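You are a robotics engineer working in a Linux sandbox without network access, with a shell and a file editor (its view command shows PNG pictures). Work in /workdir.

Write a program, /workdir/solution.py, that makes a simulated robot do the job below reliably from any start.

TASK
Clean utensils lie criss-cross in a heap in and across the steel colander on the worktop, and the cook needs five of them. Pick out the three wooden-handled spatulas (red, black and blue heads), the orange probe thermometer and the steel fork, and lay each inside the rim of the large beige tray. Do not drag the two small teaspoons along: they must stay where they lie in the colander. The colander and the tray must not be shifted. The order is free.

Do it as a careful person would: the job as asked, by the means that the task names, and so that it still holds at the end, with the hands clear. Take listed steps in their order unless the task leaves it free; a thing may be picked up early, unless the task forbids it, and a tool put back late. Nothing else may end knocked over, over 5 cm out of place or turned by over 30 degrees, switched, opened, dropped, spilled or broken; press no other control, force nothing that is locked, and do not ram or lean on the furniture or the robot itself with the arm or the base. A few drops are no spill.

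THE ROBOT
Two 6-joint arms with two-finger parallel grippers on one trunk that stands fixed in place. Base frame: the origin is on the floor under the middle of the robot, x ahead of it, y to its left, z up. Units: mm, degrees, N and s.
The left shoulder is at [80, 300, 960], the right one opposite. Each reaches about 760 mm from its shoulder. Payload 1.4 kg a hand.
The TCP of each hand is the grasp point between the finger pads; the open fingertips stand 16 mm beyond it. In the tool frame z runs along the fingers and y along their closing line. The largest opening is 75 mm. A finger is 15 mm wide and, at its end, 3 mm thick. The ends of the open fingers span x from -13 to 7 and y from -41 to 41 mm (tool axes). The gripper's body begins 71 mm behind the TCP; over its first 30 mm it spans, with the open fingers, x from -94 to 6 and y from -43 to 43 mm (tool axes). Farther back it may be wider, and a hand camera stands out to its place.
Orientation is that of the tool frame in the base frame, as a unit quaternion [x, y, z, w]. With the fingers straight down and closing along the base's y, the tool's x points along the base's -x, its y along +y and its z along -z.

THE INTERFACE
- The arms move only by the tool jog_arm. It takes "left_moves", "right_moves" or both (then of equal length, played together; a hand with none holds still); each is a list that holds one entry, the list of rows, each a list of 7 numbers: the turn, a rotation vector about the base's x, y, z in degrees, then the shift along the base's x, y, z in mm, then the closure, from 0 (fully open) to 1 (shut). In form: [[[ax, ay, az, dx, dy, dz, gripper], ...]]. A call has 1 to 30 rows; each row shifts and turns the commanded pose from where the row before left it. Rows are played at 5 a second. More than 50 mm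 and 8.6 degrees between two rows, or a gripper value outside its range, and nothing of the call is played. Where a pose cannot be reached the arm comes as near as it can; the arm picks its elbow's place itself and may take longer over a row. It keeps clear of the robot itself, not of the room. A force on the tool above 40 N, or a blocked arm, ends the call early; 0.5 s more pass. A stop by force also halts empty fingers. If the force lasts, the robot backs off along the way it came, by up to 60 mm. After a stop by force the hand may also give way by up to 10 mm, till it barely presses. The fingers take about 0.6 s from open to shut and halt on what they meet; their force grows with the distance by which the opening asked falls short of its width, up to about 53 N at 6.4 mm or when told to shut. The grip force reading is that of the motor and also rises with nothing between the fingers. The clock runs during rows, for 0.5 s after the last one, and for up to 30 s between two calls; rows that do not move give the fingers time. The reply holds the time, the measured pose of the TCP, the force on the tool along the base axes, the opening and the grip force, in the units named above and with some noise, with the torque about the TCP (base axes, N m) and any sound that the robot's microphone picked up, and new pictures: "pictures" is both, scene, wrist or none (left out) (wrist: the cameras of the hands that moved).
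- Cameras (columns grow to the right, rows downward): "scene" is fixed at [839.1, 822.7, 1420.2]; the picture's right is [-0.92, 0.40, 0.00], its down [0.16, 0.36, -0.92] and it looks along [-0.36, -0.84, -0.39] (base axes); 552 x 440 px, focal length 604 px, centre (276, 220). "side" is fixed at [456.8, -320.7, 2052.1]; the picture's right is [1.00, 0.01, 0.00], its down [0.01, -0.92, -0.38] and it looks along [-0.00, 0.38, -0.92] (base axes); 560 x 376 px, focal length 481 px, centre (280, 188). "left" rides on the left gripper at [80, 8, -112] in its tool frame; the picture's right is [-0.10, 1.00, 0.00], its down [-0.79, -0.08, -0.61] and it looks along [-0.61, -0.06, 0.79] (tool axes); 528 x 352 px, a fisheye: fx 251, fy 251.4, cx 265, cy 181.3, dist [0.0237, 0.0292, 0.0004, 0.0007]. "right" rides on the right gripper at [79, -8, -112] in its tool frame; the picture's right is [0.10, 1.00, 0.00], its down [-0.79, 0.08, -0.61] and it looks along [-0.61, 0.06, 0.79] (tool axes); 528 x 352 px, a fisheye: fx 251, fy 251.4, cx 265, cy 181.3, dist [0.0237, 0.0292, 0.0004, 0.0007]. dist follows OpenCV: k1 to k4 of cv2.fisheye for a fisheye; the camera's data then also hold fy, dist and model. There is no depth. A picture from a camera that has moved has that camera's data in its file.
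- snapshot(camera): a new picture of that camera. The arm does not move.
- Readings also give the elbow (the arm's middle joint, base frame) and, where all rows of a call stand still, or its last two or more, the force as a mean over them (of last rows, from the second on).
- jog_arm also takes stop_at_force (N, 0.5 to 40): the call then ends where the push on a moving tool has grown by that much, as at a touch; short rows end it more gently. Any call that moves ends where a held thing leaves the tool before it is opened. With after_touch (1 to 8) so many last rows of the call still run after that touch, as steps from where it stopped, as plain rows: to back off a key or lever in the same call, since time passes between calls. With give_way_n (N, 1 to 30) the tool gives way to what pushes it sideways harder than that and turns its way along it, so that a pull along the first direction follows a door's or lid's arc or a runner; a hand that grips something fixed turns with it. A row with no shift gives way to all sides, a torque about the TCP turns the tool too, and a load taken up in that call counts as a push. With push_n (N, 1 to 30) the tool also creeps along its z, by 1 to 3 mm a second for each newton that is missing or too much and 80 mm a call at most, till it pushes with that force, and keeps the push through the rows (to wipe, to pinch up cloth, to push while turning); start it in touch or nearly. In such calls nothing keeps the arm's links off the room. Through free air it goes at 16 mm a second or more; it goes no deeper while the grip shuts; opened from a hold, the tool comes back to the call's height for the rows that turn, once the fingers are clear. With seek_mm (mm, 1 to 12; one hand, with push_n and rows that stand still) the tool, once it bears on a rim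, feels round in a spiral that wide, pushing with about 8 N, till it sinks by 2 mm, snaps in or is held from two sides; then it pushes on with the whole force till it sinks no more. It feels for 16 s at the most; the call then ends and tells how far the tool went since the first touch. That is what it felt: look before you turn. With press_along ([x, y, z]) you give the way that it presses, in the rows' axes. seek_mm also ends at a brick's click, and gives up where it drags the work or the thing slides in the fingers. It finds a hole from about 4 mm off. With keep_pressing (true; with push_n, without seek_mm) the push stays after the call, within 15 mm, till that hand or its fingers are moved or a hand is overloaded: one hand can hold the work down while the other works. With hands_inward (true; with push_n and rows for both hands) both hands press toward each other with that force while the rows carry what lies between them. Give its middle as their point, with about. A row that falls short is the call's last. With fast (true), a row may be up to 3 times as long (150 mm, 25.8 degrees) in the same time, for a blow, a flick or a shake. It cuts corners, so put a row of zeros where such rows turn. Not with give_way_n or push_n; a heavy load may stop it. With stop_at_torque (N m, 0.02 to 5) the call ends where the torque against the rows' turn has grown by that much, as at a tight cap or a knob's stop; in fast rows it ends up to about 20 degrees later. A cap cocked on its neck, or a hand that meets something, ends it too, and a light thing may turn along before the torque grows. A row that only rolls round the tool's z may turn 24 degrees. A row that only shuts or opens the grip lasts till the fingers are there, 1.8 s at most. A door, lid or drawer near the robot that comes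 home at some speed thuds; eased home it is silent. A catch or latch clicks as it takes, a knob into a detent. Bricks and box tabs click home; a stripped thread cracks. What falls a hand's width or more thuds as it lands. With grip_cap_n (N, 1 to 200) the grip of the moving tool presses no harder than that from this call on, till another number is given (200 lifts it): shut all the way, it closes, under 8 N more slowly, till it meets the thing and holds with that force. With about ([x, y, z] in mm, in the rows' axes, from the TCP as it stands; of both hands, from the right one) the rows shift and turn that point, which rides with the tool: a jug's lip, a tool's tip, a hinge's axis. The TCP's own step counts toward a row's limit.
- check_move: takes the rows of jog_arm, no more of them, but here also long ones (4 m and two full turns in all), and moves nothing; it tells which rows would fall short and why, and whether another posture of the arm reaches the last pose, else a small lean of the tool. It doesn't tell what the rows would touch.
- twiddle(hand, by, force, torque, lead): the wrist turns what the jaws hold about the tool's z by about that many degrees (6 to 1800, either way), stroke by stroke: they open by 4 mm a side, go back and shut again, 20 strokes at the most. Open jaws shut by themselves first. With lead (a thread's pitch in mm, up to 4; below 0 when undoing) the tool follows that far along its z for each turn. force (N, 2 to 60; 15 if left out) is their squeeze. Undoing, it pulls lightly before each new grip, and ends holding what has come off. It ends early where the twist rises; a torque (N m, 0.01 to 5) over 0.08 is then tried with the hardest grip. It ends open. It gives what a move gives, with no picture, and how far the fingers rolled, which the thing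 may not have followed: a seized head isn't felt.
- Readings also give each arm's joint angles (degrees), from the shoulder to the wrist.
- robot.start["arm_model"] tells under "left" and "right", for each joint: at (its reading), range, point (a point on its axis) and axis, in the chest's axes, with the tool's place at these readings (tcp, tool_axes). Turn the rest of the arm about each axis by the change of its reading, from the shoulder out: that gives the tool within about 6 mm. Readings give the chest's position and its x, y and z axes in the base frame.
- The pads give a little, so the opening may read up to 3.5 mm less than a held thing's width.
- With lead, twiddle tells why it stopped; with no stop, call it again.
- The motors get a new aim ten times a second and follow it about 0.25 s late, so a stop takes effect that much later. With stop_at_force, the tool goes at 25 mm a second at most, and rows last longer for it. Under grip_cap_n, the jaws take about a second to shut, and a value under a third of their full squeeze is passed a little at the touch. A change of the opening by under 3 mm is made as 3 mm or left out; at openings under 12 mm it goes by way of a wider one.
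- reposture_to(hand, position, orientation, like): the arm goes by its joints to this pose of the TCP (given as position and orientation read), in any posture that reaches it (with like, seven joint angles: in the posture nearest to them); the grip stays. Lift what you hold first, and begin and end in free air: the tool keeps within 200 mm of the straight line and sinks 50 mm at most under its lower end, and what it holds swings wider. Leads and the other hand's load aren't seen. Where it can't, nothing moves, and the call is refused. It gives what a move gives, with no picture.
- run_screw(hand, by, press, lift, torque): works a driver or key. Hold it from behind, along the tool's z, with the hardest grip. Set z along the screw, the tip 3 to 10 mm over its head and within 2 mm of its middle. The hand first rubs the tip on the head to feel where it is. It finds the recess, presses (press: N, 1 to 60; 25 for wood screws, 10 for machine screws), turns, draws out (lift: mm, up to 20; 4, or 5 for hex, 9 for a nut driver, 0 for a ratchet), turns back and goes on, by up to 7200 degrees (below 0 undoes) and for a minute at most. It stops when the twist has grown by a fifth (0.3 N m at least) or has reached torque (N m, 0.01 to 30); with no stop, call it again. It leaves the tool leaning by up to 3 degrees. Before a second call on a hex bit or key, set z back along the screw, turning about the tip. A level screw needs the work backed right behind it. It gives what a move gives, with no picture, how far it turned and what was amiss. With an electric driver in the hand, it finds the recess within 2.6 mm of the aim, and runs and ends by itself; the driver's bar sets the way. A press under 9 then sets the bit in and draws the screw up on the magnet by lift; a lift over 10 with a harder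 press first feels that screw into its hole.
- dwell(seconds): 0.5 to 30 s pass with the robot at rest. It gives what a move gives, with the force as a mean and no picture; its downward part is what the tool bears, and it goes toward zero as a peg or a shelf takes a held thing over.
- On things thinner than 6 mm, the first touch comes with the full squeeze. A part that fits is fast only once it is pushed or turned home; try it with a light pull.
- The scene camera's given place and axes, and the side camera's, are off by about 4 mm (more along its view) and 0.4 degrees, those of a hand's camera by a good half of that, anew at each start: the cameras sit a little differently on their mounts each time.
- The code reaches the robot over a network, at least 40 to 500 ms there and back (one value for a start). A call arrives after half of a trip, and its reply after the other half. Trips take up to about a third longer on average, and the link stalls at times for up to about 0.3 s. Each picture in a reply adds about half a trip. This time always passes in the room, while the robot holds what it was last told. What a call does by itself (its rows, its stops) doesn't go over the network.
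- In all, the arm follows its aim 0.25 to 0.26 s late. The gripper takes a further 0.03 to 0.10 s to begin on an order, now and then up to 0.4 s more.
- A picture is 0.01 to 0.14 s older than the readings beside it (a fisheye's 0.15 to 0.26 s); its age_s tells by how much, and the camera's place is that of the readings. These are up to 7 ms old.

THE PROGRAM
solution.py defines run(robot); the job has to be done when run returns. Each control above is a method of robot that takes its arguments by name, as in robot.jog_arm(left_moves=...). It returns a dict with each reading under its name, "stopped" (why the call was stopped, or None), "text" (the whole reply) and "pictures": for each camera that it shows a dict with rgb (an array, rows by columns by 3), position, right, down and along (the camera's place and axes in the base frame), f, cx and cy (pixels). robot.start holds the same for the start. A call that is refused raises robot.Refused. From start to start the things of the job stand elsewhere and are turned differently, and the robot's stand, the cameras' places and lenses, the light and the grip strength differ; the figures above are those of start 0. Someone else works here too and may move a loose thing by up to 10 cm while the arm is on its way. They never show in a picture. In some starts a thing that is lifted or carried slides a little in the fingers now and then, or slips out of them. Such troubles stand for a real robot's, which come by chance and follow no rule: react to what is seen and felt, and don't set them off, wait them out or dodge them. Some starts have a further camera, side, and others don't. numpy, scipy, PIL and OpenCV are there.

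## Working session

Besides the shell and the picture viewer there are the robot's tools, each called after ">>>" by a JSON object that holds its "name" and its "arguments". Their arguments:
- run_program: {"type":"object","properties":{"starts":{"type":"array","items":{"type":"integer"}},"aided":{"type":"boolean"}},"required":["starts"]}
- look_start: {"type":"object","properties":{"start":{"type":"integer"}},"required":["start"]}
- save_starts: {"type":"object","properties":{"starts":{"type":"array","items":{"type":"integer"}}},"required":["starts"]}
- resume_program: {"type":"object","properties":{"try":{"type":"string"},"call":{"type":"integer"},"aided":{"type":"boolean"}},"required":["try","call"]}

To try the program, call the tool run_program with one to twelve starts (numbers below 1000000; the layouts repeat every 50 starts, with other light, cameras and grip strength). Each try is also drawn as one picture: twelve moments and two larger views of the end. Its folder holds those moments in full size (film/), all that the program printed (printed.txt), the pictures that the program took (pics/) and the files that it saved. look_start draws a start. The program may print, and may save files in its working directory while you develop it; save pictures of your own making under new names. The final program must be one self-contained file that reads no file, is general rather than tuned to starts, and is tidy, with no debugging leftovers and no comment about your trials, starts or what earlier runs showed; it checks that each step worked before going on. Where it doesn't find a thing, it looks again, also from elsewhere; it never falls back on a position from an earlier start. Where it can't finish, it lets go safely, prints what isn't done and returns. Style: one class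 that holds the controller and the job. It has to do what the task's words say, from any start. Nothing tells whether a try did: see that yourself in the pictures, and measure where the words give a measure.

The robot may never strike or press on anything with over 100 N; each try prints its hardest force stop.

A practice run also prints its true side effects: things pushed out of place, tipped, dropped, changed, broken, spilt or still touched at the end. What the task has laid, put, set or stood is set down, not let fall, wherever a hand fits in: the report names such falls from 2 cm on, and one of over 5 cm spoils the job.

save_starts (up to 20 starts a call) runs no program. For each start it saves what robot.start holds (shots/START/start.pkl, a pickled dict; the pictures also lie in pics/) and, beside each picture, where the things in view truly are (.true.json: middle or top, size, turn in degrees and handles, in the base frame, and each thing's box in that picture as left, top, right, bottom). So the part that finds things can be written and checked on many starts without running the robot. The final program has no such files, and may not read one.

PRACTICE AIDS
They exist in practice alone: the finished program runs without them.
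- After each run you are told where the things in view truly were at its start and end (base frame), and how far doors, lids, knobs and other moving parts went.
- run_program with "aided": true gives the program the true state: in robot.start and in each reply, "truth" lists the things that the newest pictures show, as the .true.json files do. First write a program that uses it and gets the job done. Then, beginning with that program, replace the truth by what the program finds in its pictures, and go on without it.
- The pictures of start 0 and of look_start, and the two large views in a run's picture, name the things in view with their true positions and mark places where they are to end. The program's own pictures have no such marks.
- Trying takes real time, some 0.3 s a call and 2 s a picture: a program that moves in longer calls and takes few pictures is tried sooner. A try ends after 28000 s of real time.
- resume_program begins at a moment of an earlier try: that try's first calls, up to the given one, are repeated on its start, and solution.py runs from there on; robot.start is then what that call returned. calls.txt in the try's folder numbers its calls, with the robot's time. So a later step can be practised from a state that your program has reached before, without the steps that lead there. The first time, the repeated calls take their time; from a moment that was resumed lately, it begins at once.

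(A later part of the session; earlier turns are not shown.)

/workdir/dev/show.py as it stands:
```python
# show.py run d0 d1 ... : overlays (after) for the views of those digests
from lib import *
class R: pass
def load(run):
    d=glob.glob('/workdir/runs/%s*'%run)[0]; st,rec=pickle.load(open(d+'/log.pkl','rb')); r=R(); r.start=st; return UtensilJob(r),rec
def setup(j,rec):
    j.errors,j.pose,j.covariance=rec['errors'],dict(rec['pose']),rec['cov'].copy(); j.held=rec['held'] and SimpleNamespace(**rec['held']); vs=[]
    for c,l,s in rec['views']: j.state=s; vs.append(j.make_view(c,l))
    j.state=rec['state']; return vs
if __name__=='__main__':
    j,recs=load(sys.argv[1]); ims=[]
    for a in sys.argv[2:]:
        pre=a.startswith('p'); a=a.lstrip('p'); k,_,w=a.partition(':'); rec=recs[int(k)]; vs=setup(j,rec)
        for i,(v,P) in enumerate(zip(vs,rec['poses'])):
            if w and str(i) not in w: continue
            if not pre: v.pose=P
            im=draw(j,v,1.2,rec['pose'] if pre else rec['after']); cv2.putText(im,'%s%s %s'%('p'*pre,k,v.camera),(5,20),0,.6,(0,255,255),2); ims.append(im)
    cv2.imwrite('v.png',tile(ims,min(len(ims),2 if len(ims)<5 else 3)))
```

```bash
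cd /workdir/dev; wc -l src/*; cat tmv.py; ls ../runs | tail -20
```

```text
  360 src/a_geo.py
  111 src/ba_vis.py
   30 src/bb_class.py
  320 src/c_see.py
  278 src/d_plan.py
   60 src/e_move.py
  263 src/f_job.py
 1422 total
# offline: does digest recover when a thing (with contents) has moved?  tmv.py run
from show import *
rng=np.random.default_rng(1)
for run in sys.argv[1:]:
    j,recs=load(run)
    for k,rec in enumerate(recs):
        if k<2 or TRAY not in rec['wanted'] or rng.random()>.3: continue
        what=TRAY if rec['held'] or COLANDER not in rec['wanted'] or rng.random()<.3 else COLANDER
        vs=setup(j,rec); j.spot=rec['post']['spot']; a=rng.uniform(0,7); d=rng.uniform(12,100); P=j.pose[what]
        M=shift(d*np.cos(a),d*np.sin(a))@P@turn('z',rng.uniform(-15,15))@invert(P); names=[what]+[n for n in UTENSILS if n in j.pose and not(j.held and j.held.name==n) and np.linalg.norm((j.pose[n]-P)[:3,3])<150]
        for n in names: j.pose[n]=M@j.pose[n]
        t=time.time(); seen=j.digest(vs,rec['wanted'])
        print(run,k,''.join(v.camera[0] for v in vs),'H' if j.held else '',what,'%.0f'%d,' '.join('%s%.0f%s'%(n[:3],err(j.pose[n],rec['after'][n],n),{True:'',False:'!',None:'?'}[seen[n]]) for n in j.pose if n in rec['after'] and (n in names or err(j.pose[n],rec['after'][n],n)>3)),'%.0fs'%(time.time()-t),flush=True)
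011_start19
012_start54
012_start61
012_start64
012_start69
012_start86
012_start90
013_start140
013_start72
014_start190
015_start240
016_start111
016_start114
016_start119
016_start136
016_start147
016_start73
016_start95
016_start98
017_start290
```

```bash
cd /workdir/dev; cat src/a_geo.py src/ba_vis.py src/bb_class.py
```

```text
"""Moves five utensils from the heap in the colander onto the tray.

The arms' readings are off by centimetres, so one Kalman filter holds the errors of arms and cameras
together with the poses of the things, and every picture corrects it. Grasps, places and paths are
sampled and checked against that picture of the scene. Lengths are in mm, angles in degrees unless
they are part of a twist (shift, then rotation vector in radians); poses are 4 x 4 matrices.
"""
from collections import namedtuple
from functools import cache
from types import SimpleNamespace

import cv2
import numpy as np
from scipy.linalg import block_diag
from scipy.spatial.transform import Rotation

# The arms.
SIDE = {'left': 1.0, 'right': -1.0}
OTHER = {'left': 'right', 'right': 'left'}
ARM_ROOT = {hand: np.array([60.0, 300.0 * side, 960.0]) for hand, side in SIDE.items()}
SHOULDER, UPPER_ARM, FOREARM, FOREARM_BEND, WRIST = 20.0, 264.0, 252.2, np.radians(13.76), 74.0
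WRIST_MOTOR, WRIST_TO_TCP = 60.0, np.array([44.0, 0.0, 166.3])
JOINT_LIMITS = np.array([[-148, 173], [-88, 118], [2, 175], [-88, 88], [2, 178], [-118, 118]], float)
JOINT_WEIGHTS = np.array([3.0, 2.5, 2.0, 1.3, 1.2, 0.6])
JOINT_PLAY = np.array([0.15, 0.6, 0.33, 0.2, 0.2, 0.25])
PARKED = np.array([-25.0, -20.0, 65.0, 70.0, 90.0, 0.0])
FULL_GAP = 75.0
PAD_DEPTH, PAD_EDGE, PAD_HALF, FINGERTIP = 6.0, 5.0, 9.0, 16.0
TIP_GAP, EMPTY_GAP = 2.5, 1.2
RELEASE = 7.0
FIRM, LIGHT = 200, 8
APPROACH = 45.0
LIFT = 26.0
SPARE_REACH = 5.0
HOVER = 35.0
HANDOVER_COST = 6.0
MARGIN = 25.0
ATTEMPTS = 24

# Spread of an arm's errors: joint zeros, sag per N m, tilt and shift of its root, shift of the tool,
# twist of the camera on its mount.
ARM_ERRORS = np.r_[0.6, 0.6, 0.6, 2.3, 2.3, 2.3, 0.04, 0.06, 0.7, 0.7, 0.015, 0.015, 7, 7, 7,
                   1.5, 1.5, 1.5, 1.3, 1.3, 1.3, 0.003, 0.003, 0.003]
FIXED_CAMERA_ERRORS = np.r_[4, 4, 4, 0.006, 0.006, 0.006]
ERRORS = {'left': ARM_ERRORS, 'right': ARM_ERRORS, 'scene': FIXED_CAMERA_ERRORS, 'side': FIXED_CAMERA_ERRORS}
VIEW_ERRORS = np.r_[0.7, 0.7, 0.7, 0.002, 0.002, 0.002]

# The things. Each is made of rounded slabs that lie along its own x axis.
Slab = namedtuple('Slab', 'kind x0 x1 half z0 z1 corner edge')
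HANDLE = Slab('wood', -145, 62, 9, -5, 5, 3, 3.7)
HEAD = Slab(None, 60, 145, 30, -4.6, 2, 13, 2.2)
RED, BLUE, BLACK = 'red spatula', 'blue spatula', 'black spatula'
THERMOMETER, FORK, COLANDER, TRAY = 'thermometer', 'fork', 'colander', 'tray'
SHAPES = {
    RED: (HANDLE, HEAD._replace(kind='red')),
    BLUE: (HANDLE, HEAD._replace(kind='blue')),
    BLACK: (HANDLE, HEAD._replace(kind='black')),
    THERMOMETER: (Slab('orange', -110, -2, 16.3, -8.3, 9, 9, 2.1), Slab('steel', -2, 110, 1.8, -1.8, 1.8, 1, 1.7)),
    FORK: (Slab('steel', -95, 36, 5, -1.7, 1.7, 2, 1), Slab('steel', 36, 96, 12, -1.5, 1.5, 2, 1)),
    COLANDER: (Slab('rim', -119.4, 119.4, 119.4, -3, 3, 119.4, 3), Slab('rim', -113, 113, 113, -3, -3, 113, 0)),
    TRAY: (Slab('rim', -175, 175, 137.5, 23, 25, 31, 1),),
}
UTENSILS = (RED, BLUE, BLACK, THERMOMETER, FORK)
# Stretches of a utensil on which the fingers may close: their slab and width, by how much the hand may
# be rolled round the utensil or skewed against it, and what it costs to use them.
Grip = namedtuple('Grip', 'slab first last width roll skew cost')
SPATULA_GRIPS = (Grip(0, -132, 45, 18, 54, 0, 0), Grip(1, 80, 125, 60, 18, 0, 2))
GRIPS = {RED: SPATULA_GRIPS, BLUE: SPATULA_GRIPS, BLACK: SPATULA_GRIPS,
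         THERMOMETER: (Grip(0, -78, -15, 33, 36, 0, 0), Grip(1, 15, 90, 3.6, 80, 0, 3)),
         FORK: (Grip(0, -70, 28, 10, 37, 12, 0), Grip(1, 30, 70, 24, 24, 12, 1))}
BALANCE = {RED: 10, BLUE: 10, BLACK: 10, THERMOMETER: -45, FORK: 0}
# The colander's origin is the middle of its rim, the tray's the middle of its floor.
BOWL_RADIUS, BOWL_WALL, BOWL_DEPTH, COLANDER_HEIGHT, COLANDER_REACH = 116.0, 3.5, 100.0, 124.0, 150.0
FORK_SAG = 60.0
TRAY_WALL, TRAY_FLOOR, TRAY_LANES = 20.0, 3.0, np.array([-79.0, 0.0, 79.0])
WORKTOP, HEAP_HEIGHT = 910.0, 230.0
WORKSPACE = ((220, -650, WORKTOP), (860, 650, WORKTOP + HEAP_HEIGHT))

# How the things look. A colour is a centre and a spread in log(red / green) and log(green / blue).
COLOURS = {'red': ((1.0, 0.03), 0.22), 'blue': ((-0.55, -0.58), 0.22), 'wood': ((0.25, 0.41), 0.13),
           'orange': ((0.76, 0.42), 0.18), 'black': ((0.0, 0.0), 0.12)}
SHARES = {RED: (0.5, 0.5), BLUE: (0.5, 0.5), BLACK: (0.7, 0.3), THERMOMETER: (0.85, 0.15), FORK: (0.45, 0.3),
          COLANDER: (0.5, 0.5), TRAY: (1.0,)}
# Spots (x, y, z, weight) that speak for or against a pose: the thermometer's display, the tray's floor,
# the fork's tines and the want of lengthwise edges round it.
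MARKS = {THERMOMETER: ('orange', np.array([(-77, 0, 9, 0.15), (-94, 0, 12, -0.05), (-42, 0, 9, -0.05), (-31, 0, 9, -0.05)])),
         FORK: ('edge', np.array([(x, y, 0, 0.03) for x in (61, 71, 81, 91) for y in (-6, 0, 6)]
                                 + [(x, y, 0, -0.035) for x in (-115, -103, 46, 104, 114) for y in (-5, 5)]
                                 + [(x, y, 0, -0.03) for x in (-60, -20, 5, 27) for y in (-12, 12)]
                                 + [(x, y, 0, -0.03) for x in (62, 88) for y in (-19, 19)])),
         TRAY: ('busy', np.array([(x, y, 0, -0.05) for x in range(-120, 121, 60) for y in (-75, -25, 25, 75)]))}
# The share of an outline that a picture confirms by chance.
CHANCE = {RED: 0.25, BLUE: 0.25, BLACK: 0.3, THERMOMETER: 0.25, FORK: 0.3, COLANDER: 0.3, TRAY: 0.3}
PATCHES = {RED: ('red', np.r_[103.0, 0, 0]), BLUE: ('blue', np.r_[103.0, 0, 0]), THERMOMETER: ('orange', np.r_[-60.0, 0, 0])}
NEW_SPREAD = dict.fromkeys(UTENSILS, np.r_[15, 15, 15, 0.2, 0.15, 0.15])
NEW_SPREAD.update({COLANDER: np.r_[15, 15, 10, 0.015, 0.015, 0.001], TRAY: np.r_[15, 15, 5, 0.003, 0.003, 0.1]})
HELD_SPREAD = np.r_[5, 1.2, 2, 0.1, 0.06, 0.015]


def unit(v):
    return v / np.maximum(np.linalg.norm(v, axis=-1, keepdims=True), 1e-9)


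def frame(position=(0, 0, 0), axes=np.eye(3)):
    position = np.asarray(position, float)
    pose = np.zeros(np.broadcast_shapes(position.shape[:-1], axes.shape[:-2]) + (4, 4))
    pose[..., :3, :3], pose[..., :3, 3], pose[..., 3, 3] = axes, position, 1
    return pose


def shift(x=0.0, y=0.0, z=0.0):
    return frame(np.stack(np.broadcast_arrays(x, y, z), -1))


def rotation(vector):
    return Rotation.from_rotvec(np.reshape(vector, (-1, 3))).as_matrix().reshape(np.shape(vector) + (3,))


def turn(axis, degrees):
    return frame(axes=rotation(np.radians(degrees)[..., None] * np.eye(3)['xyz'.index(axis)]))


def invert(pose):
    back = np.swapaxes(pose[..., :3, :3], -1, -2)
    return frame(-(back @ pose[..., :3, 3:])[..., 0], back)


def apply(pose, points):
    return points @ np.swapaxes(pose[..., :3, :3], -1, -2) + pose[..., None, :3, 3]


def nudge(pose, twist):
    """Shifts a pose and turns it about its own origin, in the base's axes."""
    return frame(pose[..., :3, 3] + twist[..., :3], rotation(twist[..., 3:]) @ pose[..., :3, :3])


def twist_between(start, end):
    turned = end[..., :3, :3] @ np.swapaxes(start[..., :3, :3], -1, -2)
    vector = Rotation.from_matrix(turned.reshape(-1, 3, 3)).as_rotvec().reshape(turned.shape[:-1])
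    return np.concatenate([end[..., :3, 3] - start[..., :3, 3], vector], -1)


def displacement(twist):
    return frame(twist[..., :3], rotation(twist[..., 3:]))


def picture_pose(picture):
    left, _, right = np.linalg.svd(np.stack([picture['right'], picture['down'], picture['along']], -1))
    return frame(picture['position'], left @ right)


def grid(*values):
    return [axis.ravel() for axis in np.meshgrid(*values, indexing='ij')]


def arm_plane(heading):
    cos, sin = np.cos(heading), np.sin(heading)
    return np.stack([cos, sin, 0 * cos], -1), np.stack([-sin, cos, 0 * cos], -1)


def pitched(outward, angle):
    return np.cos(angle)[..., None] * outward - np.sin(angle)[..., None] * np.array([0, 0, 1.0])


def forward(hand, joints):
    """Pose of the TCP, and the middles of spheres that line the arm."""
    side, q = SIDE[hand], np.moveaxis(np.radians(joints), -1, 0)
    outward, across = arm_plane(-side * q[0])
    pitch = q[1] + q[2] + q[3] - np.pi / 2
    along, normal = pitched(outward, pitch), pitched(outward, pitch + np.pi / 2)
    shoulder = ARM_ROOT[hand] + SHOULDER * outward
    elbow = shoulder + UPPER_ARM * pitched(outward, q[1] - np.pi / 2)
    wrist = elbow + FOREARM * pitched(outward, pitch - q[3] - FOREARM_BEND)
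    knuckle = wrist + WRIST * along
    z = np.sin(q[4])[..., None] * along - side * np.cos(q[4])[..., None] * across
    x = np.cos(q[5])[..., None] * normal - side * np.sin(q[5])[..., None] * np.cross(z, normal)
    axes = np.stack([x, np.cross(z, x), z], -1)
    motor = knuckle - WRIST_MOTOR * normal
    middles = [*np.linspace(shoulder, elbow, 5)[2:4], *np.linspace(elbow, wrist, 5), (wrist + knuckle) / 2, knuckle,
               motor, motor - 50 * along]
    return frame(knuckle + axes @ WRIST_TO_TCP, axes), np.stack(middles, -2)


def inverse(hand, pose):
    """Joint angles for a pose of the TCP, and the reach to spare in mm."""
    side, x, z = SIDE[hand], pose[..., :3, 0], pose[..., :3, 2]
    knuckle = pose[..., :3, 3] - pose[..., :3, :3] @ WRIST_TO_TCP - ARM_ROOT[hand]
    heading = np.arctan2(knuckle[..., 1], knuckle[..., 0])
    outward, across = arm_plane(heading)
    pitch = np.arctan2(-z[..., 2], (z * outward).sum(-1))
    out = (knuckle * outward).sum(-1) - SHOULDER - WRIST * np.cos(pitch)
    up = knuckle[..., 2] + WRIST * np.sin(pitch)
    span, rise = np.hypot(out, up), np.arctan2(up, out)
    at_shoulder = np.arccos(np.clip((UPPER_ARM**2 + span**2 - FOREARM**2) / (2 * UPPER_ARM * span), -1, 1))
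    at_wrist = np.arccos(np.clip((FOREARM**2 + span**2 - UPPER_ARM**2) / (2 * FOREARM * span), -1, 1))
    normal = pitched(outward, pitch + np.pi / 2)
    joints = [-side * heading,
              np.pi / 2 - rise - at_shoulder,
              at_shoulder + at_wrist + FOREARM_BEND,
              pitch + rise - at_wrist - FOREARM_BEND,
              np.arccos(np.clip(-side * (z * across).sum(-1), -1, 1)),
              -side * np.arctan2((x * np.cross(z, normal)).sum(-1), (x * normal).sum(-1))]
    return np.degrees(np.stack(joints, -1)), UPPER_ARM + FOREARM - span


def roll_of(holds):
    """By how much a hand is rolled round the utensil that it holds, from -90 to 90."""
    return (np.degrees(np.arctan2(holds[..., 2, 1], holds[..., 1, 1])) + 90) % 180 - 90


def pinch(hold):
    """The frame in which the pads pinch a utensil, in its own: x runs along it, y from pad to pad."""
    return shift((hold @ shift(z=PAD_DEPTH))[0, 3]) @ turn('x', roll_of(hold))


def joint_errors(joints, errors):
    """How far the joints truly stand from their readings: their zeros and their sag under gravity."""
    q = np.moveaxis(np.radians(joints), -1, 0)
    wrist = (0.83 + 0.44 * np.sin(q[4])) * np.sin(q[1] + q[2] + q[3])
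    elbow = wrist + 4.6 * np.sin(q[1] + q[2] - FOREARM_BEND)
    knuckle = -0.44 * np.cos(q[4]) * np.cos(q[1] + q[2] + q[3])
    sag = np.stack([elbow + 7.5 * np.sin(q[1]), elbow, wrist, knuckle], -1) * errors[..., 6:10]
    return errors[..., :6] + sag @ np.eye(6)[1:5]


def root_error(hand, errors):
    tilt = rotation(errors[..., 10:12] @ np.eye(3)[:2])
    return frame(ARM_ROOT[hand] + errors[..., 12:15], tilt) @ frame(-ARM_ROOT[hand])


def true_forward(hand, joints, errors):
    pose, middles = forward(hand, joints + joint_errors(joints, errors))
    root = root_error(hand, errors)
    return root @ pose @ frame(errors[..., 15:18]), apply(root, middles)


def backed_off(pose, length):
    """The tool drawn back and up, in the plane between its fingers."""
    return pose @ frame(length * unit(unit(pose[..., 2, :3] * [1, 0, 1]) - [0, 0, 1]))


def gripper_spheres(gap):
    """Spheres (x, y, z, radius) in the tool frame that line fingers, body and camera."""
    spheres = []
    for z in (14.4, 10, 5, -1, -8, -16, -24, -33, -42, -52, -62):
        radius = np.interp(z, (-61, -43, -25, 14), (11.5, 9, 4, 1.6))
        back = np.interp(z, (-61, -55, -38, -2, 16), (-92, -70, -44, -18, -2))
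        for x in np.linspace(back + radius, 5 - radius, 2 + (z < 0) + (z < -50)):
            spheres += [(x, side * (gap / 2 + radius), z, radius) for side in (1, -1)]
    spheres += [(1, y, z, 6) for y in np.linspace(-38, 38, 9) for z in (-76, -84)]
    spheres += [(x, y, -82, 14) for x in (-83, -61, -39, -17) for y in (-33, 33)]
    spheres += [(-44, 0, z, 35) for z in (-110, -150, -185)]
    spheres += [(x, 0, -120, 10) for x in (5, 22, 39, 56)] + [(86, y, -120, 22) for y in (-8, 8)]
    return np.array(spheres)


def utensil_spheres(name, slabs=2):
    spheres = []
    for slab in SHAPES[name][:slabs]:
        radius = (slab.z1 - slab.z0) / 2
        along = np.linspace(slab.x0 + radius, slab.x1 - radius, 2 + int((slab.x1 - slab.x0) / 16))
        across = np.linspace(radius - slab.half, slab.half - radius, 1 + int(np.ceil((slab.half - radius) / 15)))
        spheres += [(x, y, slab.z0 + radius, radius) for x in along for y in across]
    return np.array(spheres)


def moved(pose, spheres):
    centres = apply(pose, spheres[..., :3])
    return np.concatenate([centres, np.broadcast_to(spheres[..., 3:], centres.shape[:-1] + (1,))], -1)


def beyond_outline(slab, points):
    """Signed distance from a slab's outline, seen along its z axis."""
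    x = np.abs(points[..., 0] - (slab.x0 + slab.x1) / 2) - (slab.x1 - slab.x0) / 2 + slab.corner
    y = np.abs(points[..., 1]) - slab.half + slab.corner
    return np.hypot(np.maximum(x, 0), np.maximum(y, 0)) + np.minimum(np.maximum(x, y), 0) - slab.corner


def box_distance(sideways, upward):
    return np.hypot(np.maximum(sideways, 0), np.maximum(upward, 0)) + np.minimum(np.maximum(sideways, upward), 0)


def slab_distance(slab, points):
    return box_distance(beyond_outline(slab, points), np.maximum(points[..., 2] - slab.z1, slab.z0 - points[..., 2]))


def distance(name, points):
    """Distance from a thing's surface of points that are given in its own frame."""
    z = points[..., 2]
    if name == COLANDER:
        radius = np.hypot(points[..., 0], points[..., 1])
        wall = np.hypot(np.hypot(radius, np.minimum(z, 0)) - BOWL_RADIUS, np.maximum(z, 0)) - BOWL_WALL
        bottom = box_distance(radius - 65, z + BOWL_DEPTH)
        ears = box_distance(np.maximum(BOWL_RADIUS - radius, radius - COLANDER_REACH), np.abs(z + 2) - 4)
        return np.minimum(wall, np.minimum(bottom, ears))
    if name == TRAY:
        rim = SHAPES[TRAY][0]
        return box_distance(np.abs(beyond_outline(rim, points) + 7) - 7, z - rim.z1)
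    return np.min([slab_distance(slab, points) for slab in SHAPES[name]], 0)


def shortfall(value, wanted):
    return np.maximum(1 - value / wanted, 0) ** 2


def softmin(costs, scale):
    weights = np.exp((costs.min() - costs) / scale)
    return weights / weights.sum()


def sphere_gap(these, those):
    """Smallest gap between each set of spheres and its counterpart."""
    a, b = these[..., :3], those[..., :3]
    squares = (a * a).sum(-1)[..., None] + (b * b).sum(-1)[..., None, :] - 2 * a @ np.swapaxes(b, -1, -2)
    return (np.sqrt(np.maximum(squares, 0)) - these[..., 3:] - those[..., None, :, 3]).min((-1, -2))


def hold_pose(along, roll, skew, lean, depth, flip):
    """Pose of the tool in the frame of the utensil that it holds."""
    return shift(along) @ turn('z', flip + skew) @ turn('x', roll) @ turn('y', 180 - lean) @ shift(z=-depth)


def hold_costs(name, grip, along, roll, skew, lean, depth, flip):
    """How insecure holds are: off balance, askew, barely on the pads or touching the utensil's other part."""
    slab, other = SHAPES[name][grip.slab], SHAPES[name][1 - grip.slab]
    holds = hold_pose(along, roll, 0, lean, depth, flip)
    x, y = grid(np.linspace(slab.x0, slab.x1, 60), (-slab.half, slab.half))
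    edges = apply(invert(holds), np.c_[x, y, 0 * x])
    overlap = np.minimum(PAD_HALF - np.abs(edges[..., 0] + PAD_HALF - PAD_EDGE), FINGERTIP - edges[..., 2])
    overlap = overlap.reshape(-1, 60, 2).max(1).min(1)
    fingers = moved(holds, gripper_spheres(grip.width))
    free = (slab_distance(other, fingers[..., :3]) - fingers[..., 3]).min(-1)
    slant = np.degrees(np.arctan2(np.abs(np.tan(np.radians(skew))), np.abs(np.cos(np.radians(lean)))))
    return (grip.cost + ((along - BALANCE[name]) / 100) ** 2 + 2 * (roll / grip.roll) ** 2 + 14 * (roll / grip.roll) ** 8
            + (slant / 12) ** 2 + (lean / 60) ** 2 + ((depth - 5) / 5) ** 2 + 20 * shortfall(overlap, 8)
            + 10 * shortfall(free, 4) * (other.half > slab.half) + 100 * ((overlap < 3) | (slant > 28)))


def opening(width):
    return min(width + 20, FULL_GAP)


def depth_below(pose, spheres):
    """How far spheres reach below z = 0 at this pose."""
    return (spheres[:, 3] - pose[..., 2, :3] @ spheres[:, :3].T).max(-1) - pose[..., 2, 3]


def release_gap(width):
    return min(max(width + RELEASE, 14), FULL_GAP)


def pivoted(degrees):
    """The change of a hold when the utensil turns between the pads."""
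    return shift(z=PAD_DEPTH) @ turn('y', degrees) @ shift(z=-PAD_DEPTH)


def separation(name, one, other):
    """How far apart two poses of a thing are, at its worst end."""
    ends = np.array([(-120.0, 0, 0), (120, 0, 0)]) * (name != COLANDER)
    return np.linalg.norm(apply(one, ends) - apply(other, ends), axis=-1).max(-1)


def outline(slab, spacing):
    """Points round a slab at half its height, and their outward normals."""
    centres = np.array([(slab.x1, slab.half), (slab.x0, slab.half), (slab.x0, -slab.half), (slab.x1, -slab.half)])
    centres = centres - slab.corner * np.array([(1, 1), (-1, 1), (-1, -1), (1, -1)])
    corner = np.arange(8) // 2
    lengths = np.linalg.norm(np.diff(centres[np.r_[corner, 0]], axis=0), axis=-1) + np.tile((slab.corner * np.pi / 2, 0), 4)
    marks = np.r_[0, np.cumsum(lengths + 1e-6)]
    count = int(marks[-1] / spacing) + 1
    steps = (np.arange(count) + 0.5) * marks[-1] / count
    angles = np.interp(steps, marks, (np.arange(9) + 1) // 2 * np.pi / 2)
    normals = np.stack([np.cos(angles), np.sin(angles), 0 * angles], -1)
    spine = [np.interp(steps, marks, centres[np.r_[corner, 0], k]) for k in (0, 1)]
    return np.stack(spine + [0 * steps + (slab.z0 + slab.z1) / 2], -1) + slab.corner * normals, normals


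@cache
def template(name, spacing):
    """For each slab of a thing, the part of its outline that no other slab covers."""
    parts = []
    for slab in SHAPES[name]:
        points, normals = outline(slab, spacing * (2.5 if slab.kind == 'rim' else 1))
        bare = np.ones(len(points), bool)
        for other in SHAPES[name]:
            if other is not slab and slab.kind != 'rim':
                bare &= beyond_outline(other, points) > 1
        parts.append((slab, points[bare].astype(np.float32), normals[bare].astype(np.float32)))
    return parts


def silhouette(slab, points, normals, eye):
    """Moves outline points to where an eye sees the slab's edge; gives them with the surface's normals."""
    sight = eye[..., None, :] - points
    toward = (normals * sight).sum(-1) * np.sign(sight[..., 2])
    outward = normals * np.abs(sight[..., 2:])
    outward[..., 2] = -toward
    outward = unit(outward)
    edge = points + slab.edge * (outward - normals)
    edge[..., 2] += np.sign(outward[..., 2]) * ((slab.z1 - slab.z0) / 2 - slab.edge)
    return edge, outward


def project(lens, points):
    """Pixels of points that are given in the camera's frame."""
    x, y, z = np.moveaxis(points, -1, 0)
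    if lens.get('model') == 'fisheye':
        radius = np.sqrt(x * x + y * y + 1e-9)
        angle = np.arctan2(radius, z)
        square, k = angle * angle, [float(term) for term in lens['dist']]
        scale = angle * (1 + square * (k[0] + square * (k[1] + square * (k[2] + square * k[3])))) / radius
    else:
        scale = 1 / np.maximum(z, 1)
    return np.stack([float(lens['f']) * scale * x + float(lens['cx']),
                     float(lens.get('fy', lens['f'])) * scale * y + float(lens['cy'])], -1)


def pixels_of(view, points):
    return project(view.lens, apply(invert(view.pose).astype(np.float32), points.astype(np.float32)))


def sample(image, pixels):
    flat = pixels.reshape(-1, 2).astype(np.float32) - 0.5
    rows = np.resize(flat, (len(flat) // 512 + 1, 512, 2))
    values = cv2.remap(image, rows, None, cv2.INTER_LINEAR).reshape((-1,) + image.shape[2:])
    return values[:len(flat)].reshape(pixels.shape[:-1] + image.shape[2:])


def feature_maps(image):
    """How much each pixel looks like each colour, and its edge as a vector of twice the normal's angle."""
    logs = np.log(image + 8)
    chroma = logs[..., :2] - logs[..., 1:]
    pale = (image.min(-1) >= np.percentile(image.min(-1), 70)) & (image.max(-1) < 250) & (np.abs(chroma).max(-1) < 0.3)
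    if pale.any():
        chroma = chroma - 0.8 * np.median(chroma[pale], 0)
    maps = {kind: np.exp(-(((chroma - centre) ** 2).sum(-1) / spread**2) ** 2 / 8) for kind, (centre, spread) in COLOURS.items()}
    maps['black'] /= 1 + np.exp((image.max(-1) - 115) / 15)
    dx, dy = (cv2.Scharr(np.sqrt(image + 8), -1, *order, scale=1 / 32) for order in ((1, 0), (0, 1)))
    xx, xy, yy = (cv2.GaussianBlur((a * b).mean(-1), (0, 0), 0.8) for a, b in ((dx, dx), (dx, dy), (dy, dy)))
    maps['edge'] = np.stack([xx - yy, 2 * xy], -1) / (xx + yy + 0.1**2)[..., None]
    maps['busy'] = np.maximum(np.linalg.norm(maps['edge'], axis=-1), image.max(-1) < 70)
    return {kind: values.astype(np.float32) for kind, values in maps.items()}


def blurred(view, kind, pixels):
    level = int(round(2 * np.log2(max(pixels, 0.5))))
    if (kind, level) not in view.maps:
        view.maps[kind, level] = cv2.GaussianBlur(view.maps[kind], (0, 0), 2 ** (level / 2))
    return view.maps[kind, level]


def facing(edge, normals):
    """How well a picture's edges agree with these normals, from -1 to 1."""
    x, y = np.moveaxis(unit(normals), -1, 0)
    return edge[..., 0] * (x * x - y * y) + edge[..., 1] * 2 * x * y


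def in_front(eye, one, other):
    """Whether one utensil is nearer to an eye than another, where they are seen closest together."""
    these, those = (apply(pose, np.linspace((-130, 0, 0), (130, 0, 0), 60)) - eye for pose in (one, other))
    i, k = np.divmod((unit(these) @ unit(those).T).argmax(), 60)
    return these[i] @ these[i] < those[k] @ those[k]


def behind_bowl(colander, eye, points):
    """Whether the colander's wall lies between an eye and these points."""
    start, ray = points - colander[:3, 3].astype(points.dtype), unit(eye.astype(points.dtype) - points)
    middle = -(start * ray).sum(-1)
    half = np.sqrt(np.maximum(middle**2 + BOWL_RADIUS**2 - (start * start).sum(-1), 0))
    return np.any([(half > 0) & (way > 8) & (start[..., 2] + way * ray[..., 2] < 2)
                   for way in (middle - half, middle + half)], 0)


class UtensilJob:
    """Controller and job. A step that does not work raises RuntimeError and is tried afresh."""

    def __init__(self, robot):
        self.robot, self.state = robot, robot.start
        self.rng = np.random.default_rng(0)
        pictures = robot.start['pictures']
        self.fixed = [camera for camera in ('scene', 'side') if camera in pictures]
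        self.mounts = {hand: invert(forward(hand, self.joints(hand))[0]) @ picture_pose(pictures[hand]) for hand in SIDE}
        self.errors = {camera: 0 * spread for camera, spread in ERRORS.items()}
        self.pose, self.held = {}, None
        self.closure = dict.fromkeys(SIDE, 0.0)
        self.lead, self.unreached = {hand: np.zeros(6) for hand in SIDE}, {}
        self.failures = dict.fromkeys(UTENSILS, 0)
        self.spot = self.target = None
        spreads = {**ERRORS, **NEW_SPREAD}
        ends = np.cumsum([len(spread) for spread in spreads.values()])
        self.block = {name: np.arange(end - len(spreads[name]), end) for name, end in zip(spreads, ends)}
        self.covariance = np.diag(np.concatenate(list(spreads.values())) ** 2)

    def joints(self, hand):
        return np.delete(np.array(self.state[hand + '_joint angles'], float), 2)

    def holds(self, hand):
        return self.held is not None and self.held.hand == hand

    def gap(self, hand):
        return self.state[hand + '_finger_gap']
```

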